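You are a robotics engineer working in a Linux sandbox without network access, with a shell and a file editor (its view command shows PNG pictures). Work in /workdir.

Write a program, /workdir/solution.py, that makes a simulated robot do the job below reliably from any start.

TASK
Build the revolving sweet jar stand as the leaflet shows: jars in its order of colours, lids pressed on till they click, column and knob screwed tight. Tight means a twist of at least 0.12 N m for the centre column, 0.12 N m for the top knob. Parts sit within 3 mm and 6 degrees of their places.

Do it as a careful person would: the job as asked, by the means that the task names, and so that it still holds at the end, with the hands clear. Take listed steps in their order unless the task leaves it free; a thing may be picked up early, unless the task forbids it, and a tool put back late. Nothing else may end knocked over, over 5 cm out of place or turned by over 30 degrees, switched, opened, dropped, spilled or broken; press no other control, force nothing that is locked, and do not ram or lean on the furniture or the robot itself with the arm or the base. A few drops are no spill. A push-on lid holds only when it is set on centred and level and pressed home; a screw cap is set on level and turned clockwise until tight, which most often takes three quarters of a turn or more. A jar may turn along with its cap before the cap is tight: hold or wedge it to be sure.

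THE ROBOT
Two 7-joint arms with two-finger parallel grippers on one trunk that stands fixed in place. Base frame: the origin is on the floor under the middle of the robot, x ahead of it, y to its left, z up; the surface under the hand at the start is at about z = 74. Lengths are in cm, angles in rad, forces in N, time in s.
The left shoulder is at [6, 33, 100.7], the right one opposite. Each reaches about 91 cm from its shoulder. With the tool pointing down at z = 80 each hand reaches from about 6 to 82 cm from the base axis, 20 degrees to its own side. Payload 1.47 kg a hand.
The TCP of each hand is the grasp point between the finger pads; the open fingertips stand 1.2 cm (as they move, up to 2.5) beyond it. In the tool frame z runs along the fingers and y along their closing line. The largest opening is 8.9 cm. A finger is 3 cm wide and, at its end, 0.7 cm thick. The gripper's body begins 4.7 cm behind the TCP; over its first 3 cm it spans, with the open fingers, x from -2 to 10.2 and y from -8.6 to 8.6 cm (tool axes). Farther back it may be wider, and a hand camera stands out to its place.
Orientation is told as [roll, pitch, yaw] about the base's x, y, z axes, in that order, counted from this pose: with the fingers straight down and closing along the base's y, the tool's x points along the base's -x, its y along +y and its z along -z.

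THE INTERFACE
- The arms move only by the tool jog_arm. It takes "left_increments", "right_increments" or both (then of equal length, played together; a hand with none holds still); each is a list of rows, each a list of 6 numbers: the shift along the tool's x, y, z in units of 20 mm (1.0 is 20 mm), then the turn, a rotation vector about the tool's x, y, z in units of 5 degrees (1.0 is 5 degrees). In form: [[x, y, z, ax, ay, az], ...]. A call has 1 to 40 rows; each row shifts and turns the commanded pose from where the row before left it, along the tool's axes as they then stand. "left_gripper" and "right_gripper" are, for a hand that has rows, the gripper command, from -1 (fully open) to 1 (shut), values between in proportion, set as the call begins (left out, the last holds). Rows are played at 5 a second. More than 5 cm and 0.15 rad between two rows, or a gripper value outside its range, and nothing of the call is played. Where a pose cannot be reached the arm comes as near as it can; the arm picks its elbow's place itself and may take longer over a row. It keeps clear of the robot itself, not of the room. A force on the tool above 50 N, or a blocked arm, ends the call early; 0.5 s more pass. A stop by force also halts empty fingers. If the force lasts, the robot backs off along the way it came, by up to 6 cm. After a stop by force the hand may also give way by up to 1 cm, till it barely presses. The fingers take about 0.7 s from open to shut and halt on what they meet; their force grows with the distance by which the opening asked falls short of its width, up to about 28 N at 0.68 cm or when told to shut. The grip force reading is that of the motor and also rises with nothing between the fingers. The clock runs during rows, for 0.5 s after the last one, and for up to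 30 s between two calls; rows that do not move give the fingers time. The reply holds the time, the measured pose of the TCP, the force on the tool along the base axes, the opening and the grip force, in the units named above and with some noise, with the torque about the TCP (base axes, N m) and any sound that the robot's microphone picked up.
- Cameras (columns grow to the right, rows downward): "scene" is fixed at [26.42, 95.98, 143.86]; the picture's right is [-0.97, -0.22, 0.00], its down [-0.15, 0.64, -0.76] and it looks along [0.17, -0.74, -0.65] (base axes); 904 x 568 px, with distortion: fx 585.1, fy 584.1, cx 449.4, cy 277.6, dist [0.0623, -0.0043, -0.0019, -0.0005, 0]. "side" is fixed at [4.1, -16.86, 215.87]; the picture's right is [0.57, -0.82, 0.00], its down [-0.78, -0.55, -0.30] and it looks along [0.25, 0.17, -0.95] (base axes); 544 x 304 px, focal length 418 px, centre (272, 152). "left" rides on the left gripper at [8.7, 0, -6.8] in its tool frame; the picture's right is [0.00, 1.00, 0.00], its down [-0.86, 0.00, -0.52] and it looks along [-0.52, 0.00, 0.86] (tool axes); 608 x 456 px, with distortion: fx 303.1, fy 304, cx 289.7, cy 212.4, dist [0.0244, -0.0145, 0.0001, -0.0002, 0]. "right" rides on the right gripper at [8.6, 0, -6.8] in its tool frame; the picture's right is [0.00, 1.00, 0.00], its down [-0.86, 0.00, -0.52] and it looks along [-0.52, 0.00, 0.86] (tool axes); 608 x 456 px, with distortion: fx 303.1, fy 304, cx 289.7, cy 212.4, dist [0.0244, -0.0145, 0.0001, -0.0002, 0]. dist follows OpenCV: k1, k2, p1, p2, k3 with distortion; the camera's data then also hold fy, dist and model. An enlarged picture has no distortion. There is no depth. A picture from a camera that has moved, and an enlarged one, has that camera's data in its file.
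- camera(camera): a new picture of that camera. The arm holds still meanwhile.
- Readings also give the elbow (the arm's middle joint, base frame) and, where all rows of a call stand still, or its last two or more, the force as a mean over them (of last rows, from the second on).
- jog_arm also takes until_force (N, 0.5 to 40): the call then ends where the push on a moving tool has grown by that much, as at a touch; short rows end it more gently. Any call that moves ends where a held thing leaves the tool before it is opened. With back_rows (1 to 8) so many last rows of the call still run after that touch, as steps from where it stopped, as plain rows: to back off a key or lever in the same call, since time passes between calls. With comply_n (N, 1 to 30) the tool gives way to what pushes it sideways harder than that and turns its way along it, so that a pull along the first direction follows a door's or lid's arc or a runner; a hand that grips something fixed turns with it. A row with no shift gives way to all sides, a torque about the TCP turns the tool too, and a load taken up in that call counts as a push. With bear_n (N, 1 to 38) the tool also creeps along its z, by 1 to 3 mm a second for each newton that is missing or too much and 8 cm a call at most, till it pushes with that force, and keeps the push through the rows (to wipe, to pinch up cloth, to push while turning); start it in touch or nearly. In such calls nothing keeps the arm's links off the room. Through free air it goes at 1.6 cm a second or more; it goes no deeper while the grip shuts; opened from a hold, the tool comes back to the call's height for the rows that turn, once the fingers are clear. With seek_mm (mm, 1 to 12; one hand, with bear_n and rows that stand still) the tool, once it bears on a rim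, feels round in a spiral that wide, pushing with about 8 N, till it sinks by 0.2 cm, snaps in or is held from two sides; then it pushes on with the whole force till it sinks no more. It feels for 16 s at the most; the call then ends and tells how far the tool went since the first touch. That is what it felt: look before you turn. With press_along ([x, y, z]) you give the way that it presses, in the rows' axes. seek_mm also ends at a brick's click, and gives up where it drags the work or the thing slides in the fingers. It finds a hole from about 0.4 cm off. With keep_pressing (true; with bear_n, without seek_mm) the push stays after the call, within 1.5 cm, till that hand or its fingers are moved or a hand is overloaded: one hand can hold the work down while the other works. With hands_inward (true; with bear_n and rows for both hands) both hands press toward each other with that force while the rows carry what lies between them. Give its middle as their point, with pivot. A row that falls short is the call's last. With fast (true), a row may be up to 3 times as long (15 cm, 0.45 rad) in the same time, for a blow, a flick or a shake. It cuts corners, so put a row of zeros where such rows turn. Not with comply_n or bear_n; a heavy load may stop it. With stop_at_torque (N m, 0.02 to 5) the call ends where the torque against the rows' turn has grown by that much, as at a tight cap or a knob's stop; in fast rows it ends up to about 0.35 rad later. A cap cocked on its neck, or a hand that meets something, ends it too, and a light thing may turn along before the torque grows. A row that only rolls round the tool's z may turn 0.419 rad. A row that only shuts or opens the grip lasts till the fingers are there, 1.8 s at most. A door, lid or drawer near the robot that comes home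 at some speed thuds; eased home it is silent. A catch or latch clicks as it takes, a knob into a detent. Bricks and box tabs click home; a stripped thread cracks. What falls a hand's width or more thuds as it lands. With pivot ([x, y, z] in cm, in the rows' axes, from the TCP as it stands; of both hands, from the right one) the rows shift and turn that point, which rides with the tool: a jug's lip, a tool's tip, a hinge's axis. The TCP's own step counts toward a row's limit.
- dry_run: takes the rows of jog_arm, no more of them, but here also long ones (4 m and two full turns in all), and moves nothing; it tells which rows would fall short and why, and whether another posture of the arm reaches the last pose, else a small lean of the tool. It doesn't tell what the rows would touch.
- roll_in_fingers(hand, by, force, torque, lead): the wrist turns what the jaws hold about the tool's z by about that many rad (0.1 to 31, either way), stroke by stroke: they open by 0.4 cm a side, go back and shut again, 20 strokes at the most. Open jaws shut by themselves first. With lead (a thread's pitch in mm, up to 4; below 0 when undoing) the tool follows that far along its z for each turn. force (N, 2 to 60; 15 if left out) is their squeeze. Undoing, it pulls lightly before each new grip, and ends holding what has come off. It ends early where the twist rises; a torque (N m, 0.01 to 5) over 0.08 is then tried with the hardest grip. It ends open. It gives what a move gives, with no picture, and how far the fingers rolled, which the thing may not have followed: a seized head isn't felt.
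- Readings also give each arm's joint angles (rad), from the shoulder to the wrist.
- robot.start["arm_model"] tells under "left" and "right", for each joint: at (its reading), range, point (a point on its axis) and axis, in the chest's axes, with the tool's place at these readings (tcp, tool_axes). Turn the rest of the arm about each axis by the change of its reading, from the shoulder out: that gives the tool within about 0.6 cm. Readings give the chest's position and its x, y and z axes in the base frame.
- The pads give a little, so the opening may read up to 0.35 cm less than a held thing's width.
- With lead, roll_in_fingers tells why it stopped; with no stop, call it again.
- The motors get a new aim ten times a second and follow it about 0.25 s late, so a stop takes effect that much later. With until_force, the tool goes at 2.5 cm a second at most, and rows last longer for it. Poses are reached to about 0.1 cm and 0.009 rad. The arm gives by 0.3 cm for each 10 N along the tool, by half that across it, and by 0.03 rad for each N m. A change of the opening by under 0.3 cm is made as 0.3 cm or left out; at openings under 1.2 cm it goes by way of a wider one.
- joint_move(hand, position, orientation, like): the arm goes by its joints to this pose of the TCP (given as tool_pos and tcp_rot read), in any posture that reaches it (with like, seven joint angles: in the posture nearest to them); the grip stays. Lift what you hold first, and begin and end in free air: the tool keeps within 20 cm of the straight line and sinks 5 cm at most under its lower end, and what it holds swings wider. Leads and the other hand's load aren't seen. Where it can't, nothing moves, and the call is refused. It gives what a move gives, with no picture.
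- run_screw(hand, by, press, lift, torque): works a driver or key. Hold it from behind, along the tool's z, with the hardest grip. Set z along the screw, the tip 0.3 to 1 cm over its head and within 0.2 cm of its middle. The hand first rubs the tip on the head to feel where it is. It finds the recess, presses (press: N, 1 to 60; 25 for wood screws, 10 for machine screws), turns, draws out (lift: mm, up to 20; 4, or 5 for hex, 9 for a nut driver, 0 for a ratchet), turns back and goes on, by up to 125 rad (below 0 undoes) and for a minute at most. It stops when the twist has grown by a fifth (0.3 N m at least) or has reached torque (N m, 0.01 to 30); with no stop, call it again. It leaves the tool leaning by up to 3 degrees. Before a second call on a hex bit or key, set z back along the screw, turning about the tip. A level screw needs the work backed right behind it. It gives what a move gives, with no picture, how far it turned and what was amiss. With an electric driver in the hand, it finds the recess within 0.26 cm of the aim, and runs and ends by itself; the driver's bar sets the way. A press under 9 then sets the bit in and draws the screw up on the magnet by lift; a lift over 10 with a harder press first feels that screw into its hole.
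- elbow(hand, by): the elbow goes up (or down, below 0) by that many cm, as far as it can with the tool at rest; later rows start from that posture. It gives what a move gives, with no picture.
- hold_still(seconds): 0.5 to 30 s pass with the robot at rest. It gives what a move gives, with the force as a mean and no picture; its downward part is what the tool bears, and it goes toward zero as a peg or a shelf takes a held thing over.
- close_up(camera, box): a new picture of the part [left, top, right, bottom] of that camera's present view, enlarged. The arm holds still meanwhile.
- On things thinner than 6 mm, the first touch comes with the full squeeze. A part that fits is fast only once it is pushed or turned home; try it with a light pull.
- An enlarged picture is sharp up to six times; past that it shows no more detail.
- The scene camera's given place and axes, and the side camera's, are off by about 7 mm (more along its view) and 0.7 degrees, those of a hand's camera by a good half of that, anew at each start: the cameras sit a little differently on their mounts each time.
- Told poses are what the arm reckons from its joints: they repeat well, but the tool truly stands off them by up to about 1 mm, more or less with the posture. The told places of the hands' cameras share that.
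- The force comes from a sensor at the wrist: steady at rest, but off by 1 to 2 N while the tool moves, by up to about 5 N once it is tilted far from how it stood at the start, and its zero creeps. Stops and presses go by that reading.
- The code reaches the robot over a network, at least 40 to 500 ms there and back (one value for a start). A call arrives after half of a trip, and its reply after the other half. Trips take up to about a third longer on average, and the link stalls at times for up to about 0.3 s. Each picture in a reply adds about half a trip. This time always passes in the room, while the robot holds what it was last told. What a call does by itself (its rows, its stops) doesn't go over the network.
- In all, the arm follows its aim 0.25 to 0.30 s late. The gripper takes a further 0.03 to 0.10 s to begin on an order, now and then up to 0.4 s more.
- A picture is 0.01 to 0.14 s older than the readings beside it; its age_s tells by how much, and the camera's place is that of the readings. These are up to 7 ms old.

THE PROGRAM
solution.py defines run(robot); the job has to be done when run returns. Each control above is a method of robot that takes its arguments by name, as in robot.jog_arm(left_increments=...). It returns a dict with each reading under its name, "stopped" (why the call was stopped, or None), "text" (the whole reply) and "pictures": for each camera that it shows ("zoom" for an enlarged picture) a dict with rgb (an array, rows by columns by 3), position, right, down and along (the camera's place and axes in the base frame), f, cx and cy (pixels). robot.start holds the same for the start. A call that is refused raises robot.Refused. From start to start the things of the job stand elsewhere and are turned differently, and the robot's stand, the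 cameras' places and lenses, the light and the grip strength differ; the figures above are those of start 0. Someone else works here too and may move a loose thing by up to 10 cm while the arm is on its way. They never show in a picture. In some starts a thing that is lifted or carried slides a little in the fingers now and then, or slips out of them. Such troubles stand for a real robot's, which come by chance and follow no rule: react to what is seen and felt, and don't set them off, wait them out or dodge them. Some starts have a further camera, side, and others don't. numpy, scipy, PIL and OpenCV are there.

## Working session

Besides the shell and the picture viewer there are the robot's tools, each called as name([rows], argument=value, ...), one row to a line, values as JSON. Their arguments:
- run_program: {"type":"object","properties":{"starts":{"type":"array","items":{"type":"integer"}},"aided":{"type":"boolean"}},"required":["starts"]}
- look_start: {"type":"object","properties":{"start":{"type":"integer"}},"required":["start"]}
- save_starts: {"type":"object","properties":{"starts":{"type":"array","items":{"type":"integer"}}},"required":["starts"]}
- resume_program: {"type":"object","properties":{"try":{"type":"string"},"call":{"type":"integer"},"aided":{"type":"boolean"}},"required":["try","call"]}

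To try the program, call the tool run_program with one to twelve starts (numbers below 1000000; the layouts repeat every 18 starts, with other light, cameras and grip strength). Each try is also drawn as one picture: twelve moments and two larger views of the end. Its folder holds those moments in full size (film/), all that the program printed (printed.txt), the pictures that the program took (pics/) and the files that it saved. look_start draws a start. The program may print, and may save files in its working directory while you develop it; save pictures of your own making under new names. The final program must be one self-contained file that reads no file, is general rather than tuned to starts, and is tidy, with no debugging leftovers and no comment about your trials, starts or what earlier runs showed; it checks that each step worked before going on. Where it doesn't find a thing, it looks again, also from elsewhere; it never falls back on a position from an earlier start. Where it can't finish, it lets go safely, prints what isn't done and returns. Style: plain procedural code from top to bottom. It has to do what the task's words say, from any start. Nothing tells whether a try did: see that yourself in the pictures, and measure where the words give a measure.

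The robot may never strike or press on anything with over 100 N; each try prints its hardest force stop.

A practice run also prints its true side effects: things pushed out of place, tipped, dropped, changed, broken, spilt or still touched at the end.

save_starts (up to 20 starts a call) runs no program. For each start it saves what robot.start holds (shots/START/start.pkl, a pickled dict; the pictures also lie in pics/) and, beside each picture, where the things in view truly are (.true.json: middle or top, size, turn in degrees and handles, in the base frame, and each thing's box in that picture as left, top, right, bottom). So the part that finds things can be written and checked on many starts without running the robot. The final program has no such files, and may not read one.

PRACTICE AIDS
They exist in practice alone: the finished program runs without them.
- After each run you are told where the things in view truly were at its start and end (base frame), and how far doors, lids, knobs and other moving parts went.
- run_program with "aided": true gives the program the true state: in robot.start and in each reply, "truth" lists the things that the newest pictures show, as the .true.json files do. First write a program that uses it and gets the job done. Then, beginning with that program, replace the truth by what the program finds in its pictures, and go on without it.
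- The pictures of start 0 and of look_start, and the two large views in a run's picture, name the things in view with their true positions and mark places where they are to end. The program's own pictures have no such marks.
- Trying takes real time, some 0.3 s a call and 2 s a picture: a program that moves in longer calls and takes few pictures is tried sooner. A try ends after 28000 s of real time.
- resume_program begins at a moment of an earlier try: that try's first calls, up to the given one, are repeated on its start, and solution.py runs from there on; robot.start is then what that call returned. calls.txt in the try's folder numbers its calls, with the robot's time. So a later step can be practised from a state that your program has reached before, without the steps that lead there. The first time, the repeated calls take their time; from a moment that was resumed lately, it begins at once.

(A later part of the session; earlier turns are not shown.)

```bash
cd /workdir && cat src/d_motion.py src/e_search.py
```

```text
# ---------------------------------------------------------------- moving

def act(control, **arguments):
    S['reply'] = getattr(S['robot'], control)(**arguments)
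    S['clicked'] = S['clicked'] or 'snap' in str(S['reply'].get('heard'))
    return S['reply']


def pose(hand):
    angles = S['reply'][hand + '_tcp_rot']
    return np.array(S['reply'][hand + '_tool_pos'], float), Rotation.from_euler('xyz', angles).as_matrix() @ TOOL_DOWN


def gap(hand):
    return S['reply'][hand + '_finger_gap']


def force(hand):
    return np.array(S['reply'][hand + '_force'], float)


def load(hand):
    """The part in the hand, where it is now."""
    return out_of_frame(S[hand]['load'], *pose(hand))


def aim(hand):
    """The pose last commanded, which the next rows start from; the measured one where they differ."""
    p, R = pose(hand)
    told_p, told_R = S[hand].get('aim', (p, R))
    if np.linalg.norm(p - told_p) > 0.07 or np.linalg.norm(turn_between(R, told_R)) > 0.007:
        return p, R
    return told_p, told_R


def line(start, end, step):
    """Poses evenly spaced from after `start` to `end`."""
    (pa, Ra), (pb, Rb) = start, end
    swing = turn_between(Ra, Rb)
    count = int(max(1, np.ceil(np.linalg.norm(pb - pa) / step), np.ceil(np.linalg.norm(swing) / 0.14)))
    return [(pa + (pb - pa) * t, turn(swing * t) @ Ra) for t in np.arange(1, count + 1) / count]


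def rows_for(start, poses):
    return [[float(v) for v in (*((pb - pa) @ Ra / 2), *(turn_between(Ra, Rb) @ Ra / np.radians(5)))]
            for (pa, Ra), (pb, Rb) in zip([start, *poses], poses)]


def follow(hand, poses, opening=None, **options):
    """Plays these poses, a row each. Returns why it stopped, or None."""
    if opening is not None:
        options[hand + '_gripper'] = float(np.clip(1 - 2 * opening / FULL_GAP, -1, 1))
    rows, stopped = rows_for(aim(hand), poses), None
    while rows and not stopped:
        stopped = act('jog_arm', **{hand + '_increments': rows[:40]}, **options)['stopped']
        rows = rows[40:]
    S[hand]['aim'] = poses[-1]
    if S[hand]['load'] and gap(hand) < S[hand]['load']['width'] - 0.6:
        part, S[hand]['load'] = load(hand), None
        lose(part)
        raise Trouble(f"the {part['name']} slipped out of the fingers")
    return stopped


def move(hand, p, R=None, step=2.0, **options):
    start = aim(hand)
    return follow(hand, line(start, (p, start[1] if R is None else R), step), **options)


def shift(hand, by, **options):
    return move(hand, aim(hand)[0] + by, **options)


def set_fingers(hand, opening):
    follow(hand, [aim(hand)], opening=opening)


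# ---------------------------------------------------------------- reach and room

def dot(a, b):
    return (a * b).sum(-1, keepdims=True)


def arm_shape(hand, p, R):
    """For one or many tool poses, with the elbow up: the wrist, the elbow, the wrist's bend and its roll."""
    axis, shoulder = R[..., 2], S[hand]['shoulder']
    wrist = flange = p - WRIST_LENGTH * axis
    for _ in range(3):
        span = np.clip(np.linalg.norm(wrist - shoulder, axis=-1, keepdims=True), 8, UPPER_ARM + FOREARM)
        along = unit(wrist - shoulder)
        up = unit(EZ - along * along[..., 2:])
        ahead = (UPPER_ARM ** 2 - FOREARM ** 2 + span ** 2) / (2 * span)
        elbow = shoulder + ahead * along + np.sqrt(np.maximum(UPPER_ARM ** 2 - ahead ** 2, 0)) * up
        link = unit(wrist - elbow)
        link = unit(link + FOREARM_DROOP * np.cross(np.cross(up, along), link))
        out = unit(link - axis * dot(link, axis))
        wrist = flange - WRIST_OFFSET * out
    roll = np.arctan2(dot(np.cross(R[..., 0], out), axis), dot(out, R[..., 0]))[..., 0]
    bend = np.arccos(np.clip(dot(link, axis), -1, 1))[..., 0]
    return wrist, elbow, bend, roll if hand == 'left' else -roll


def strain(hand, p, R):
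    """How near tool poses come to the arm's limits: 0 at ease, 1 at a limit."""
    wrist, _, bend, roll = arm_shape(hand, p, R)
    span = np.linalg.norm(wrist - S[hand]['shoulder'], axis=-1)
    return np.max([(span - 58) / 5.8, (23 - span) / 6, (np.abs(roll) - 1.2) / 1.5, (0.8 - bend) / 0.45, 0 * span], axis=0)


def finger_balls(opening):
    y, tip = opening / 2 + 0.35, tip_length(opening)
    return np.array([(x, side * y, tip - back, 0.4)
                     for x in (-1.1, 0, 1.1) for back in (0.4, 1.4, 2.6, 3.8) for side in (1, -1)])


def body_balls(opening):
    """Balls (x, y, z, radius) in the tool frame round the fingers' links, the gripper's body and its camera."""
    y, tip = opening / 2, tip_length(opening)
    half = np.array([(0, y + .7, tip - 2.2, .9), (0, y + .7, tip - 3.6, .9), (0, y + 1.6, tip - 5.6, 1.8),
                     (0, y + 2.8, tip - 7.6, 2.1), (0, 2.5, -7, 2.3), (0, 2.5, -11.5, 4), (9.6, 1.2, -6.9, 2.2),
                     (9.6, 3.5, -6.9, 2.2)])
    return np.vstack([half, half * [1, -1, 1, 1], [(6, 0, -10.5, 3), (0, 0, -16, 4.6), (0, 0, -21, 5), (0, 0, -26, 5.6)]])


def obstacles(without=None):
    return np.vstack([S['leaflet'], *[posts(part) for name, part in S['things'].items() if name != without]])


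def placed_balls(balls, p, R):
    middles = p[:, None] + np.einsum('nij,bj->nbi', R, balls[:, :3])
    return np.dstack([middles, np.tile(balls[:, 3], (len(p), 1))])


def lowest(balls):
    return (balls[..., 2] - balls[..., 3]).min(-1) - S['table']


def room(hand, p, R, opening, around, carried=None, floor=0.0):
    """For many tool poses, the least distance from the arm and what it carries to the posts `around`.

    The table counts as well: for the gripper's body as it is, and for everything at the height `floor`.
    """
    p, R = np.array(p), np.array(R)
    body = placed_balls(body_balls(opening), p, R)
    wrist, elbow, _, _ = arm_shape(hand, p, R)
    links = np.stack([np.column_stack([wrist + t * (elbow - wrist), 6 + 0 * p[:, 0]]) for t in (0, .2, .4, .6)], 1)
    ends = finger_balls(opening)
    if carried:
        ends = np.vstack([ends, np.pad(hull_points(carried), ((0, 0), (0, 1)))])
    balls = np.hstack([body, links, placed_balls(ends, p, R)])
    least = np.minimum(lowest(balls) - floor if floor else np.inf, lowest(np.hstack([body[:, 2:8], body[:, 10:]])))
    for n, each in enumerate(balls):
        near = around[((around[:, :2] > each[:, :2].min(0) - 16) & (around[:, :2] < each[:, :2].max(0) + 16)).all(1)]
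        beside = np.linalg.norm(each[:, None, :2] - near[:, :2], axis=2) - near[:, 2]
        over = each[:, 2:3] - near[:, 3]
        least[n] = (np.hypot(np.maximum(beside, 0), np.maximum(over, 0)) - each[:, 3:]).min(initial=least[n])
    return least


def into_reach(hand, p, R):
    """The position drawn in toward the shoulder as far as the arm's length demands."""
    shoulder = S[hand]['shoulder']
    while np.linalg.norm(arm_shape(hand, p, R)[0] - shoulder) > 63.8 and apart(p, shoulder) > 30:
        p = p - 0.3 * heading(bearing_of(p - shoulder))
    return p


def sweep(hand, end):
    """Poses to `end` on an arc round the shoulder, turning whichever way the last joint allows."""
    (pa, Ra), (pb, Rb), shoulder = aim(hand), end, S[hand]['shoulder']
    a, b = (np.array([apart(p, shoulder), bearing_of(p - shoulder), p[2]]) for p in (pa, pb))
    _, _, z, w = Rotation.from_matrix(Rb @ Ra.T).as_quat()
    short = wrap(2 * np.arctan2(z, w))
    lean = turn_between(Ra, turn(-short * EZ) @ Rb)
    ways = []
    for yaw in (short, short - np.sign(short) * 2 * np.pi):
        count = int(2 + max(np.linalg.norm(pb - pa) / 2.5, (abs(yaw) + np.linalg.norm(lean)) / 0.135))
        t = np.linspace(0, 1, count)[:, None]
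        p = np.array([shoulder * [1, 1, 0] + r * heading(angle) + z * EZ for r, angle, z in a + t * (b - a)])
        R = turn(t * yaw * EZ) @ turn(t * lean) @ Ra
        rolls = np.unwrap([S['reply'][hand + '_joint angles'][6], *arm_shape(hand, p, R)[3]])
        ways.append((abs(rolls[-1]), list(zip(p, R))))
    return min(ways, key=lambda way: way[0])[1]


def route(hand, end, opening):
    """The lowest way to `end` that keeps clear of everything known, or None."""
    start, path, around, ways = aim(hand), sweep(hand, end), obstacles(), []
    far = apart(start[0], end[0]) > 5 or np.linalg.norm(turn_between(start[1], end[1])) > 0.5
    for level in np.arange(min(start[0][2], end[0][2]), max(start[0][2], S['table'] + 40) + 1, 1.5):
        cruise = [(into_reach(hand, p + EZ * max(level - p[2], 0), R), R) for p, R in path]
        clear = room(hand, *zip(*cruise), opening, around, S[hand]['load'], 5.0 if far else 0.0).min()
        ways.append((min(clear, 2.5), -level, cruise))
        if clear >= 2.5:
            break
    clear, _, cruise = max(ways, key=lambda way: way[:2])
    corners = [start, cruise[0], *cruise, cruise[-1], end]
    return [step for a, b in zip(corners, corners[1:]) for step in line(a, b, 3.0)] if clear > 0.8 else None


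def within_reach(hand, poses):
    """Asks the robot whether its arm can follow these poses."""
    every = len(poses) // 39 + 1
    rows = rows_for(aim(hand), poses[::-every][::-1])
    return not any('fall short' in key for key in S['robot'].dry_run(**{hand + '_increments': rows}))


def raise_elbow(hand):
    drop = arm_shape(hand, *pose(hand))[1][2] - S['reply'][hand + '_elbow'][2]
    if drop > 4:
        act('elbow', hand=hand, by=float(drop))


def travel(hand, p, R, opening=None, below=0.0):
    """Takes the hand over all obstacles to a pose from which it can go on `below` straight down. Says if it did."""
    other = 'right' if hand == 'left' else 'left'
    if not S[other]['parked']:
        park(other)
    S[hand]['parked'] = False
    return go_to(hand, p, R, opening, below)


def go_to(hand, p, R, opening=None, below=0.0):
    raise_elbow(hand)
    poses = route(hand, (p, R), max(gap(hand), opening or 0))
    if poses is None or not within_reach(hand, poses + [(p - below * EZ, R)]):
        return False
    if follow(hand, poses, opening):
        raise Trouble(f'the {hand} arm was stopped on its way')
    raise_elbow(hand)
    return np.linalg.norm(pose(hand)[0] - p) < 0.5 and np.linalg.norm(turn_between(pose(hand)[1], R)) < 0.04


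def park(hand):
    """Takes the hand high up to its own side."""
    side = 0.5 if hand == 'left' else -0.5
    p = (S[hand]['shoulder'] + 36 * heading(side)) * [1, 1, 0] + (S['table'] + 36) * EZ
    S[hand]['parked'] = go_to(hand, p, tool_axes(2 * side))


# ---------------------------------------------------------------- knowing where things are

def lookouts(round_number):
    """Places (hand, position, camera's side) from which the hands see the whole table; other ones each round."""
    out, height = (0, 12, -6)[round_number], S['table'] + (34, 29, 31)[round_number]
    for hand, x, y in (('right', 40, -2), ('right', 42, 22), ('left', 38, 38), ('left', 42, 12), ('left', 42, -12)):
        side = (np.pi / 2 if hand == 'left' else -np.pi / 2) * (1, 0.5, 0.1)[round_number]
        yield hand, (S[hand]['shoulder'] + [x + out, y, 0]) * [1, 1, 0] + height * EZ, side


def view_from(hand, p, side):
    """The wide picture from this place in a list; the list is empty where the hand can't get there."""
    R = tool_axes(side)
    if not travel(hand, into_reach(hand, p, R), R, FULL_GAP):
        return []
    if 'offset' not in S[hand] and not any(calibrate(hand) > 0.45 for _ in range(2)):
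        del S[hand]['offset']
        return []
    return [look(hand)]


def survey():
    """Finds all parts, the leaflet, and the stretch of table that the parts lie on."""
    views = []
    for round_number in range(3):
        for lookout in lookouts(round_number):
            views += view_from(*lookout)
        spot_missing(views)
        S['leaflet'] = spot_leaflet(views)
        if len(S['things']) == len(PARTS):
            break
    if len(S['things']) < 3:
        raise Trouble('the parts were not found')
    hull = cv2.convexHull(np.array([part['o'][:2] for part in S['things'].values()], np.float32))
    grid = [(x, y) for x in np.arange(10.0, 90, 2) for y in np.arange(-60.0, 100, 2)]
    S['ground'] = np.array([(*spot, cv2.pointPolygonTest(hull, spot, True)) for spot in grid])


def lose(part):
    S['things'].pop(part['name'], None)
    S['last seen'][part['name']] = middle_of(part)


def find(name):
    """The part as last seen. A lost one is sought near where it was, then all over the table."""
    places = []
    if name in S['last seen']:
        spot = S['last seen'][name]
        hand = 'left' if spot[1] > -8 else 'right'
        for side in bearing_of(spot - S[hand]['shoulder']) + np.array([1.5, -1.5]):
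            places.append((hand, (spot + 4 * heading(side)) * [1, 1, 0] + (S['table'] + 27) * EZ, side))
    for place in places + [lookout for n in range(3) for lookout in lookouts(n)]:
        if name in S['things']:
            break
        spot_missing(view_from(*place))
    if name not in S['things']:
        raise Trouble(f'the {name} was not found')
    return S['things'][name]


def neighbours(part):
    return [other for name, other in S['things'].items() if name != part['name'] and apart(other['o'], part['o']) < 25]


def seen(part):
    return part['score'] > (0.28 if part['kind'] == 'jar' else 0.4)


def inspect(hand, part):
    """A close look at a part on the table. Returns it as it is, or None where it is not there."""
    view = look(hand, hull_points(part), 2.5)
    found = fit_resting(view, part, 2.0, neighbours(part))
    if part['kind'] in LYING_GRIPS:
        middle = part['o'] + SHAPES[part['kind']]['patch'][1] * part['R'][:, 2]
        spot = view['C'] + (middle - view['C']) * (S['table'] - view['C'][2]) / (middle[2] - view['C'][2])
        found = max(found, recognise(view, part, spot), key=lambda guess: guess['score'])
    if not seen(found):
        S['mistakes'] = [*S['mistakes'][-2:], part]
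        lose(part)
        return None
    S['things'][part['name']] = found
    return found
```

```bash
cd /workdir && cat src/f_handle.py src/g_build.py
```

```text
# ---------------------------------------------------------------- picking up and putting down

def grip_on(part, hand, side, lean=0.0, roll=0.0):
    """A way to take a part: the camera's side, the hand's lean, and its roll round a lying part."""
    if upright(part):
        width, tips = GRIPS[part['kind']]
        middle = spot = part['o'] + tips * EZ
    else:
        width, along = LYING_GRIPS[part['kind']]
        middle = part['o'] + along * part['R'][:, 2]
        spot = middle - (0.55 if roll else 0.9) * EZ
    R, tip, Q = tool_axes(side + lie_of(part), lean), tip_length(width) - 0.4, turn(roll * part['R'][:, 2])
    p = spot - R @ [-1.1 * np.clip(lean / 0.8, -1, 1), 0, tip]
    p[2] = spot[2] + 0.4 + tip * np.cos(lean) + 1.1 * abs(np.sin(lean))
    lift = max(posts(part)[:, 3].max() - spot[2] + 2.5, 9.0 if 'carrier' in part['kind'] else 6.0)
    return dict(hand=hand, way=(side, lean, roll), p=middle + Q @ (p - middle), R=Q @ R, lift=lift,
                part=dict(part, R=Q @ part['R'], width=width), opening=width + (1.1 if roll else SLACK))


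def lie_of(part):
    return 0.0 if upright(part) else bearing_of(part['R'][:, 2])


def costs(hand, poses, lift, opening, around, carried=None):
    """What it costs to go down into these poses from `lift` above; infinite where it can't be done."""
    p, R = (np.array(values) for values in zip(*poses))
    total = np.maximum(strain(hand, p, R), strain(hand, p + lift * EZ, R))
    can = total < 1
    total[~can] = np.inf
    if can.any():
        clear = room(hand, p[can], R[can], opening, around, carried)
        total[can] += np.where(clear > 0.4, 1.5 / np.clip(clear, 0.4, 4), np.inf)
    return total


def rated(grips, extra=0.0):
    """Those of these grips, all by one hand on one part, that can be done, each with its cost."""
    first = grips[0]
    total = costs(first['hand'], [(grip['p'], grip['R']) for grip in grips], first['lift'], first['opening'],
                  obstacles(first['part']['name']))
    return [dict(grip, cost=cost + extra) for grip, cost in zip(grips, total) if np.isfinite(cost)]


def final_grips(part, hand='left'):
    """Grips straight from above on an upright part; on a lying one, those that can stand it up."""
    if upright(part):
        return rated([grip_on(part, hand, side) for side in np.arange(24) * np.pi / 12])
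    return rated([grip_on(part, hand, np.pi * (lean > 0), lean) for lean in STANDING_UP[part['kind']]])


def all_grips(part):
    """Grips on a part, the best first; `next` tells what each is good for."""
    grips = [dict(grip, next='build' if upright(part) else 'stand up') for grip in final_grips(part)]
    if not upright(part):
        grips += [dict(grip, next='stand up', cost=grip['cost'] + 0.5) for grip in final_grips(part, 'right')]
    sides = np.arange(24) * np.pi / 12 if upright(part) else (0, np.pi)
    for hand in ('left', 'right'):
        for roll in (0,) if upright(part) else (0, .15, -.15, .3, -.3):
            for lean in (0, .15, -.15, .3, -.3, .45, -.45):
                ways = [grip_on(part, hand, side, lean, roll) for side in sides]
                grips += [dict(grip, next='move') for grip in rated(ways, 2.5 + 3 * abs(lean) + 6 * abs(roll))]
    for grip in grips:
        grip['cost'] += sum(np.linalg.norm(turn_between(R, grip['R'])) < 0.6 for R in S['failed grips'])
    return sorted(grips, key=lambda grip: grip['cost'])


def approach(name):
    """Brings a hand over the part and looks at it. Returns the grip, or None where it has to be planned anew."""
    part = find(name)
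    for grip in all_grips(part)[:6]:
        if travel(grip['hand'], grip['p'] + grip['lift'] * EZ, grip['R'], grip['opening'], grip['lift']):
            break
        S['failed grips'].append(grip['R'])
    else:
        raise Trouble(f'no hand can get at the {name}')
    found = inspect(grip['hand'], part)
    if not found or apart(found['o'], part['o']) > 1.2 or found['R'][:, 2] @ part['R'][:, 2] < 0.99:
        return None
    return dict(grip, **grip_on(found, grip['hand'], *grip['way']))


def pick_up(grip):
    hand, part = grip['hand'], grip['part']
    move(hand, grip['p'] + grip['lift'] * EZ, grip['R'])
    move(hand, grip['p'], step=0.5, until_force=5)
    reached = pose(hand)[0][2] < grip['p'][2] + 0.3
    if reached:
        set_fingers(hand, 0)
    widest = max(part['width'], GRIPS[part['kind']][0])
    if not (reached and part['width'] - 0.45 < gap(hand) < widest + 0.2):
        set_fingers(hand, grip['opening'])
        shift(hand, grip['lift'] * EZ)
        S['failed grips'].append(grip['R'])
        lose(part)
        raise Trouble(f"the {part['name']} was not where the fingers went")
    S[hand]['load'] = into_frame(S['things'].pop(part['name']) | part, *pose(hand))
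    shift(hand, 3 * EZ, step=1.0)


def check_load(hand):
    """Sees how the part sits in the fingers, since it may have slid."""
    part, R = load(hand), pose(hand)[1]
    view = look(hand, hull_points(part), 1.0)
    found = fit(view, part, [0.3 * R[:, 2], 0.03 * R[:, 1], 0.15 * R[:, 0]], [0.04 * R[:, 1]], 0.5)
    if seen(found):
        S[hand]['load'] = into_frame(found, *pose(hand))


def pose_for(hand, part):
    """The tool pose that brings the load to where this part is."""
    held = S[hand]['load']
    R = part['R'] @ held['R'].T
    return part['o'] - R @ held['o'], R


def levelled(part, standing):
    """The axes of a part turned the shortest way to stand, or to lie level with the hand above it."""
    if not standing:
        return lying_axes(bearing_of(part['R'][:, 2]))
    axis = np.cross(part['R'][:, 2], EZ)
    return turn(unit(axis) * np.arctan2(np.linalg.norm(axis), part['R'][2, 2])) @ part['R']


def resting_places(hand, standing):
    """Free places for the load, the best first: in good reach of the left hand and with room round them."""
    part, around = load(hand), obstacles()
    size = radius_of(part['kind']) if standing else height_of(part['kind']) / 2
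    spots = S['ground'][S['ground'][:, 2] > size - 2, :2]
    free = (np.linalg.norm(spots[:, None] - around[:, :2], axis=2) - around[:, 2]).min(1) - size
    left, own = (np.linalg.norm(spots - S[arm]['shoulder'][:2], axis=1) for arm in ('left', hand))
    cost = (np.clip(8 - free, 0, None) / 3 + np.clip(abs(left - 46) - 16, 0, None) / 2 + np.clip(own - 64, 0, None)
            + np.linalg.norm(spots - part['o'][:2], axis=1) / 80 + 99 * (free < 1.5))
    places = []
    while cost.min() < 99 and len(places) < 24 * 16:
        best = cost.argmin()
        there = [resting(part, turn(yaw * EZ) @ levelled(part, standing), spots[best], height_of(part['kind']) / 2)
                 for yaw in np.arange(24) * np.pi / 12]
        more = costs(hand, [pose_for(hand, place) for place in there], 8.0, part['width'] + SLACK, around, S[hand]['load'])
        places += [(cost[best] + extra + abs(wrap(n * np.pi / 12)) / 10, place)
                   for n, (extra, place) in enumerate(zip(more, there))]
        cost[np.linalg.norm(spots - spots[best], axis=1) < 5] = 99
    places = sorted([place for place in places if np.isfinite(place[0])], key=lambda place: place[0])[:60]
    if not standing:
        places = [(cost + min([grip['cost'] for grip in final_grips(place)], default=20), place) for cost, place in places]
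    return [place for _, place in sorted(places, key=lambda place: place[0])]


def lower(hand, part, beyond, entry=0.0):
    """Lowers the load to where this part is, slowly at the end and at the height `entry`. Says how high it stays."""
    p, R = pose_for(hand, part)
    heights = [aim(hand)[0][2] - p[2]]
    while heights[-1] > -beyond:
        slow = min(abs(heights[-1] - entry + 0.2), abs(heights[-1])) < 1.0
        heights.append(max(heights[-1] - (0.2 if slow else 0.5), -beyond))
    move(hand, p + heights[0] * EZ, R)
    follow(hand, [(p + height * EZ, R) for height in heights[1:]], until_force=4)
    return load(hand)['o'][2] - part['o'][2]


def let_go(hand, rise):
    opening, S[hand]['load'] = gap(hand) + SLACK + 0.4, None
    set_fingers(hand, opening)
    shift(hand, rise * EZ)


def put_down(hand, standing):
    """Sets the load on a free piece of table, standing or lying."""
    for place in resting_places(hand, standing)[:30:3]:
        p, R = pose_for(hand, place)
        if not travel(hand, p + 3 * EZ, R, below=3):
            continue
        check_load(hand)
        place = resting(load(hand), levelled(load(hand), standing), middle_of(place), height_of(place['kind']) / 2)
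        if lower(hand, place, 0.4) < 0.6:
            let_go(hand, max(posts(place)[:, 3].max() - p[2] + 5, 4))
            S['things'][place['name']] = place
            return
        shift(hand, 4 * EZ)
    raise Trouble(f"there is no free place for the {load(hand)['name']}")


def take(name):
    """Gets the part upright into the left hand, by way of standing it up or moving it nearer where need be."""
    for _ in range(9):
        grip = approach(name)
        if grip:
            pick_up(grip)
            if grip['next'] == 'build':
                return
            put_down(grip['hand'], upright(grip['part']) or grip['next'] == 'stand up')
    raise Trouble(f'the {name} could not be taken')


# ---------------------------------------------------------------- building

def easiest(kind):
    """The name of the unused part of this kind that is easiest to take."""
    names = [name for name, its_kind, _ in PARTS if its_kind == kind and name not in S['used']]
    return min(names, key=lambda name: min([grip['cost'] for grip in final_grips(S['things'][name])], default=9)
               if name in S['things'] else 99)


def stand_parts():
    return [name for name in S['things'] if name == 'foot' or name in S['used']]


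def sight(guide, swing=0.12):
    """Looks at the foot or a carrier with all that is on it, and brings the whole stand up to date."""
    part = S['things'][guide]
    others = neighbours(part) + ([load('left')] if S['left']['load'] else [])
    view = look('left', np.vstack([hull_points(piece) for piece in pieces(part)]), 0.5)
    if guide == 'foot':
        found = fit(view, part, [EX, EY], (), 1.0, others=others)
    else:
        found = fit(view, part, [0.1 * EX, 0.1 * EY], [0.15 * EZ, 0.04 * EX, 0.04 * EY], 0.5, swing, others)
    if not seen(found):
        return False
    for name in stand_parts():
        S['things'][name]['o'] = S['things'][name]['o'] + (middle_of(found) - middle_of(part)) * [1, 1, 0]
    S['things'][guide] = found
    return True


def find_foot():
    """Looks at the bare foot from close by, which also tells the table's height."""
    for side in (0.0, 1.2, -1.2, 0.6):
        foot = find('foot')
        R = tool_axes(bearing_of(foot['o'] - S['left']['shoulder']) + side)
        if travel('left', foot['o'] + 16 * EZ, R) and inspect('left', foot):
            view = look('left', hull_points(S['things']['foot']), 0.5)
            foot = fit(view, S['things']['foot'], [EX, EY, EZ], (), 0.5, others=neighbours(foot))
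            S['table'] = foot['o'][2]
            for part in S['things'].values():
                part.update(resting(part, part['R'], part['o'], 0))
            S['things']['foot'] = foot
            return
    raise Trouble('the foot was not found')


def hover_over(seat, lift):
    """Carries the load to `lift` above its seat, with the hand turned to where it has most room."""
    part, around = load('left'), obstacles()
    yaws = np.arange(-18, 18) * np.pi / 18
    poses = [pose_for('left', dict(o=seat, R=turn(yaw * EZ) @ levelled(part, True))) for yaw in yaws]
    around = around[around[:, 3] > seat[2] + GRIPS[part['kind']][1]]
    total = costs('left', poses, lift, part['width'] + SLACK, around) + np.abs(yaws) / 20
    for n in np.argsort(total)[:8]:
        if np.isfinite(total[n]) and travel('left', poses[n][0] + lift * EZ, poses[n][1], below=lift):
            return
    raise Trouble(f"the {part['name']} can't be brought to its place")


def set_in(name, guide, seat_of, entry, play):
    """Takes a part and lowers it onto its seat, which it enters `entry` higher up. It stays in the fingers."""
    take(name)
    hover_over(seat_of(), entry + 2.5)
    for _ in range(3):
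        check_load('left')
        if 'carrier' not in name and not sight(guide):
            raise Trouble('the stand is not where it was')
        seat = dict(o=seat_of(), R=levelled(load('left'), True))
        above = lower('left', seat, 0.3 + play, entry)
        if above < 0.25:
            return
        shift('left', (entry + 2.5 - above) * EZ)
    raise Trouble(f'the {name} does not go into its place')


def built_on(base, part):
    S['used'].append(part['name'])
    base = S['things'][base]
    base['riders'] = [*base.get('riders', ()), into_frame(part, base['o'], base['R'])]


def on_axis(level):
    return S['things']['foot']['o'] + LEVELS[level] * EZ


def thread_on(name, level, guide):
    """Lowers a part over the spindle onto its level. Returns it as it sits there."""
    entry = min(tip for tip in SPINDLE_TIPS if tip > LEVELS[level]) - LEVELS[level]
    set_in(name, guide, lambda: on_axis(level), entry, 0.0)
    return dict(load('left'), o=on_axis(level), R=levelled(load('left'), True))


def add_bearing(level):
    bearing = thread_on(easiest('bearing'), level, 'foot')
    built_on('foot', bearing)
    let_go('left', 9)
    sight('foot')


def add_carrier(name):
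    S['things'][name] = thread_on(name, name, 'foot')
    S['used'].append(name)
    let_go('left', 10)
    sight(name)


def add_screw(name, guide):
    part = thread_on(name, name, guide)
    S['left']['load'], turned = None, 0.0
    for _ in range(3):
        reply = act('roll_in_fingers', hand='left', by=31, lead=THREAD_PITCH, torque=TORQUE, force=15)
        turned += reply['fingers rolled']
        if reply['stopped']:
            break
    built_on('foot', dict(part, o=part['o'] - THREAD_TRAVEL * EZ, R=UPRIGHT))
    let_go('left', 9)
    sight(guide, np.pi / SHAPES[guide]['rings'][0])


def add_jar(name, carrier, ring):
    def seat_of():
        base = S['things'][carrier]
        return base['o'] + base['R'] @ (ring_offsets(carrier)[ring] + 0.3 * EZ)

    set_in(name, carrier, seat_of, 0.9, 0.6)
    built_on(carrier, dict(load('left'), o=seat_of(), R=S['things'][carrier]['R']))
    let_go('left', 8)
    sight(carrier)


def add_lid(carrier, ring):
    def seat_of():
        base = S['things'][carrier]
        return base['o'] + base['R'] @ (ring_offsets(carrier)[ring] + 5.8 * EZ)

    S['clicked'] = False
    set_in(easiest('lid'), carrier, seat_of, 0.7, 0.6)
    built_on(carrier, dict(load('left'), o=seat_of(), R=S['things'][carrier]['R']))
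    let_go('left', 4)
    sight(carrier)
    touch = seat_of() + S['things'][carrier]['R'][:, 2] * height_of('lid') + tip_length(0) * EZ
    set_fingers('left', 0)
    move('left', touch + 1.0 * EZ)
    move('left', touch - 1.2 * EZ, step=0.2, until_force=3)
    for push in (20, 30, 38):
        if not S['clicked']:
            follow('left', [aim('left')] * 8, bear_n=push)
    shift('left', 4 * EZ)
    if not S['clicked']:
        print('no click', carrier, ring)


def recover():
    """Frees both hands after a step that went wrong."""
    for hand in ('left', 'right'):
        if S[hand]['load']:
            put_down(hand, upright(load(hand)))


def steps():
    """The leaflet's steps in their order: what is done, and how."""
    def tier(carrier, colours):
        return ([(f'the {colour} jar', add_jar, colour + ' jar', carrier, n) for n, colour in enumerate(colours)]
                + [(f'the lid of the {colour} jar', add_lid, carrier, n) for n, colour in enumerate(colours)])

    return [('finding the parts', survey), ('finding the foot', find_foot),
            ('the lower bearing', add_bearing, 'lower bearing'), ('the large carrier', add_carrier, 'large carrier'),
            ('the column', add_screw, 'column', 'large carrier'), *tier('large carrier', LOWER_JARS),
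            ('the upper bearing', add_bearing, 'upper bearing'), ('the small carrier', add_carrier, 'small carrier'),
            ('the knob', add_screw, 'knob', 'small carrier'), *tier('small carrier', UPPER_JARS)]


def do(step, *arguments):
    """Does a step, with new tries where it goes wrong. Says if it got done."""
    S['failed grips'] = []
    for _ in range(5):
        try:
            recover()
            step(*arguments)
            return True
        except (Trouble, S['robot'].Refused) as trouble:
            print('Trouble:', trouble)
    return False


def run(robot):
    S.clear()
    S.update({'robot': robot, 'reply': robot.start, 'table': 74.0, 'things': {}, 'used': [], 'mistakes': [],
              'last seen': {}, 'leaflet': np.zeros((0, 4)), 'clicked': False})
    for hand in ('left', 'right'):
        shoulder = robot.start['arm_model'][hand]['point'][0] @ np.array(robot.start['chest axes'])
        S[hand] = dict(shoulder=robot.start['chest position'] + shoulder, load=None, parked=False)
    to_do = steps()
    while to_do and do(*to_do[0][1:]):
        to_do.pop(0)
    do(park, 'left')
    print('Not done: ' + ', '.join(step[0] for step in to_do) if to_do else 'The stand is built.')
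```

```bash
cd /workdir && cat dev/debug.py dev/mk.py dev/lib.py dev/sheet.py; ls runs
```

```text
# ======================= DEV ONLY
import pickle, time, traceback
np.set_printoptions(suppress=True, linewidth=200, precision=2)
DBG = dict(step=0, n=0, calls=0, truth=[], quiet=0, t0=time.time())
_act, _fit, _hand_view, _run, _do, _spot, _recognise = act, fit, hand_view, run, do, spot_missing, recognise
LOG = open('log.txt', 'w')
def log(*a): print('[%d|%.0fs]' % (DBG['calls'], S['reply']['time_s']), *a, file=LOG, flush=True)
class Counted:
    def __init__(s, r): s._r = r
    def __getattr__(s, n):
        v = getattr(s._r, n)
        if n in ('start', 'Refused'): return v
        def f(**k):
            DBG['calls'] += 1
            r = v(**k)
            if r.get('truth'): DBG['truth'] = r['truth']
            if n == 'dry_run' and any('fall short' in key for key in r): log('DRY', r['text'][:300])
            return r
        return f
def act(control, **k):
    r = _act(control, **k)
    h = k.get('hand') or ('left' if 'left_increments' in k else 'right')
    skip = ('time_s', 'left_', 'right_', 'chest', 'left joints allow', 'right joints allow')
    extra = [l for l in r['text'].split('\n') if l and not l.startswith(skip)]
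    opts = {a.replace(h + '_', ''): round(b, 2) for a, b in k.items() if 'increments' not in a and a != 'hand'}
    w, e, bend, roll = arm_shape(h, *pose(h))
    log(control[:4], h[0], len(k.get(h + '_increments', [])), opts or '', r[h + '_tool_pos'], r[h + '_tcp_rot'], 'F', r[h + '_force'], 'gap', r[h + '_finger_gap'], 'q7 %.2f/%.2f' % (r[h + '_joint angles'][6], roll), 'el %.0f/%.0f' % (r[h + '_elbow'][2], e[2]), extra or '')
    return r
def hand_view(hand, picture):
    v = _hand_view(hand, picture); v['call'] = DBG['calls']
    return v
def overlay(view, parts, others=()):
    im = view['rgb'][:, :, ::-1].copy()
    for part, col in parts:
        for u in project(view, outline(view, part, others)[0]):
            cv2.circle(im, tuple(int(a) for a in np.round(u * 8)), 7, col, -1, cv2.LINE_AA, 3)
    return im
def true_error(part):
    key = {'large carrier': 'large', 'small carrier': 'small', 'jar': 'sweet jar'}.get(part['kind'], part['kind'])
    c = [t for t in DBG['truth'] if key in t['name']]
    if not c: return ''
    t = min(c, key=lambda t: np.linalg.norm(t['centre'] - middle_of(part)))
    return 'ERR %s tilt %s yaw %s' % (middle_of(part) - t['centre'], t.get('tilt'), t.get('yaw'))
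def fit(view, part, shifts, turns=(), span=1.0, swing=0.0, others=(), pivot=None):
    r = _fit(view, part, shifts, turns, span, swing, others, pivot)
    if DBG['quiet']: return r
    DBG['n'] += 1
    name = 'f%03d_c%d_%s' % (DBG['n'], view.get('call', 0), part['kind'].replace(' ', ''))
    log('fit', name, 'o', r['o'], 'd', r['o'] - part['o'], 'axis', r['R'][:, 2], 'yaw %.1f' % np.degrees(bearing_of(r['R'][:, 0])), 'score %.2f' % r['score'], true_error(r))
    im = overlay(view, [(r, (255, 0, 0))], others); cv2.putText(im, '%s %.2f' % (name, r['score']), (5, 20), 0, .6, (0, 0, 255), 2)
    cv2.imwrite(name + '.jpg', im, [cv2.IMWRITE_JPEG_QUALITY, 80])
    pickle.dump((dict({k: v for k, v in view.items() if k not in ('rgb', 'slopes', 'fingers')}, gap=gap(view['hand']), truth=DBG['truth'], jpg=cv2.imencode('.jpg', view['rgb'], [cv2.IMWRITE_JPEG_QUALITY, 95])[1], fing=cv2.imencode('.png', view['fingers'])[1]), part, shifts, turns, span, swing, others, pivot, r), open(name + '.pkl', 'wb'))
    return r
def recognise(view, part, spot):
    DBG['quiet'] += 1; r = _recognise(view, part, spot); DBG['quiet'] -= 1
    if not DBG['quiet']: log('recognise', r['o'], r['R'][:, 2], 'score %.2f' % r['score'])
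    return r
def spot_missing(views):
    before = set(S['things'])
    DBG['quiet'] += 1; _spot(views); DBG['quiet'] -= 1
    log('SPOTTED', ' | '.join('%s %.0f,%.0f %.2f' % (n, *p['o'][:2], p['score']) for n, p in S['things'].items() if n not in before), 'MISSING', [n for n, _, _ in PARTS if n not in S['things'] and n not in S['used']])
    for v in views:
        pickle.dump({k: x for k, x in v.items() if k != 'slopes'}, open('w%03d.pkl' % v['call'], 'wb')) if len(views) == 1 else None
_pick_up = pick_up
def pick_up(grip):
    log('GRIP', grip['part']['name'], grip['hand'], np.array(grip['way']), grip['next'], 'cost %.2f' % grip['cost'])
    _pick_up(grip)
def do(step, *a):
    log('STEP', step.__name__, a, 'real %.0fs cpu %.0fs' % (time.time() - DBG['t0'], time.process_time()))
    pickle.dump(({k: v for k, v in S.items() if k not in ('robot', 'reply')}, DBG['calls'], DBG['step']), open('state_%04d.pkl' % DBG['calls'], 'wb')); DBG['step'] += 1
    def wrapped(*a):
        try: step(*a)
        except Exception as e:
            log('TROUBLE', repr(e)); raise
    return _do(wrapped, *a)
def run(robot):
    _run(Counted(robot))
    log('END real %.0fs' % (time.time() - DBG['t0']))
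"""mk.py [state.pkl [experiment.py]] -> solution.py"""
import sys,glob,base64,zlib
src=''.join(open(f).read() for f in sorted(glob.glob('/workdir/src/*.py')))+open('/workdir/dev/debug.py').read()
if len(sys.argv)>1:
    blob=base64.b85encode(zlib.compress(open(sys.argv[1],'rb').read())).decode()
    src+='''
import base64, zlib
def run(robot):
    state, calls, done = (pickle.loads(zlib.decompress(base64.b85decode(%r))) + (None,))[:3]
    S.clear(); S.update(state, robot=Counted(robot), reply=robot.start); DBG['calls'] = calls
    for k, v in (('clicked', False),): S.setdefault(k, v)
    S['reply'] = S['robot'].hold_still(seconds=0.5)
    resumed(done)
    log('END')
def resumed(done):
    to_do = steps()[done:]; DBG['step'] = done
    while to_do and do(*to_do[0][1:]): to_do.pop(0)
    print('left:', [t[0] for t in to_do])
'''%blob
    if len(sys.argv)>2: src+=open(sys.argv[2]).read()
open('/workdir/solution.py','w').write(src)
import sys,os,glob,pickle,json
import numpy as np, cv2
SRC=''.join(open(f).read() for f in sorted(glob.glob('/workdir/src/*.py')))
exec(SRC)
np.set_printoptions(suppress=True, linewidth=200, precision=3)

def load_fit(f):
    v, *rest = pickle.load(open(f, 'rb'))
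    v.update(rgb=cv2.imdecode(v['jpg'], 1), fingers=cv2.imdecode(v['fing'], 0), slopes={})
    return (v, *rest)
def layout(s):
    import re
    txt=open('/workdir/layouts.txt').read().split('== ')[1:][s%18]; out=[]
    for l in txt.split('\n')[1:]:
        m=re.match(r'\s+([a-z ]+) \[([^\]]*)\] \[[^\]]*\] (\S+) (\S+)',l)
        if m: out.append((m[1],np.array(eval('['+m[2]+']')),float(m[3]),float(m[4])))
    return out
import sys, glob, cv2, numpy as np
out, cols, w = sys.argv[1], int(sys.argv[2]), int(sys.argv[3])
fs = [f for a in sys.argv[4:] for f in sorted(glob.glob(a))]
ims = []
for f in fs:
    im = cv2.imread(f); h = int(w * .75)
    s = min(w / im.shape[1], h / im.shape[0]); im = cv2.resize(im, None, fx=s, fy=s, interpolation=cv2.INTER_AREA)
    t = np.zeros((h, w, 3), np.uint8); t[:im.shape[0], :im.shape[1]] = im[:h, :w]
    cv2.putText(t, f.split('/')[-1][:40], (3, h - 5), 0, .4, (0, 255, 255), 1); ims.append(t)
while len(ims) % cols: ims.append(np.zeros_like(ims[0]))
cv2.imwrite(out, np.vstack([np.hstack(ims[i:i + cols]) for i in range(0, len(ims), cols)]))
print(len(fs))
002_start0
003_start0
004_start0
005_start0
006_start12
006_start25
006_start30
006_start7
007_start0
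008_start0
009_start0
010_start0
011_start0
012_start0
013_start0
014_start0
015_start1
015_start2
015_start3
015_start4
015_start5
015_start6
015_start8
015_start9
016_start0
017_start0
017_start1
018_start1
```

View /workdir/start0/pics/000_scene.png

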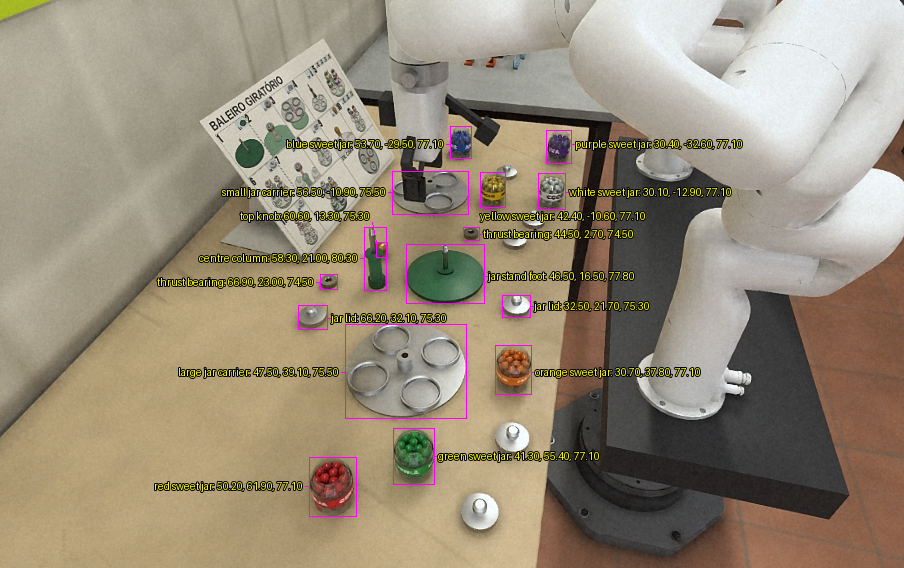

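```bash
cd /workdir && ls runs/017_start0 | grep -v '^f[0-9]' | head -60; grep -E "STEP|GRIP|TROUBLE" runs/017_start0/log.txt | cut -c1-170
```

```text
calls.txt
film
film.png
log.txt
pics
printed.txt
solution.py
state_0000.pkl
state_0025.pkl
state_0029.pkl
state_0045.pkl
state_0060.pkl
state_0087.pkl
state_0103.pkl
state_0132.pkl
state_0415.pkl
w070.pkl
w114.pkl
w144.pkl
w147.pkl
w152.pkl
w155.pkl
w160.pkl
w166.pkl
w169.pkl
w174.pkl
w177.pkl
w182.pkl
w185.pkl
w188.pkl
w193.pkl
w196.pkl
w201.pkl
w204.pkl
w207.pkl
w212.pkl
w215.pkl
w220.pkl
w223.pkl
w226.pkl
w229.pkl
w232.pkl
w237.pkl
w240.pkl
w245.pkl
w248.pkl
w251.pkl
w256.pkl
w259.pkl
w264.pkl
w267.pkl
w270.pkl
w275.pkl
w278.pkl
w283.pkl
w286.pkl
w289.pkl
w292.pkl
w295.pkl
w300.pkl
[0|0s] STEP survey () real 0s cpu 0s
[25|38s] STEP find_foot () real 62s cpu 27s
[29|69s] STEP add_bearing ('lower bearing',) real 82s cpu 27s
[32|74s] GRIP bearing 2 left [0.79 0.   0.  ] build cost 0.42
[45|96s] STEP add_carrier ('large carrier',) real 110s cpu 28s
[48|100s] GRIP large carrier left [0. 0. 0.] build cost 1.01
[60|122s] STEP add_screw ('column', 'large carrier') real 141s cpu 29s
[63|126s] GRIP column left [0.26 0.   0.  ] build cost 0.47
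[67|134s] TROUBLE Trouble('the column slipped out of the fingers')
[73|142s] GRIP column left [0.26 0.   0.  ] build cost 0.46
[87|232s] STEP add_jar ('red jar', 'large carrier', 0) real 269s cpu 32s
[90|238s] GRIP red jar left [0.52 0.   0.  ] build cost 0.62
[103|260s] STEP add_jar ('yellow jar', 'large carrier', 1) real 298s cpu 33s
[119|300s] GRIP yellow jar left [5.5 0.  0. ] build cost 0.43
[132|323s] STEP add_jar ('green jar', 'large carrier', 2) real 358s cpu 35s
[135|328s] GRIP green jar left [0. 0. 0.] build cost 0.94
[141|338s] TROUBLE Trouble('the green jar slipped out of the fingers')
[226|474s] TROUBLE Trouble('the green jar was not found')
[289|573s] TROUBLE Trouble('the green jar was not found')
[352|673s] TROUBLE Trouble('the green jar was not found')
[415|773s] TROUBLE Trouble('the green jar was not found')
[415|773s] STEP park ('left',) real 749s cpu 50s
```

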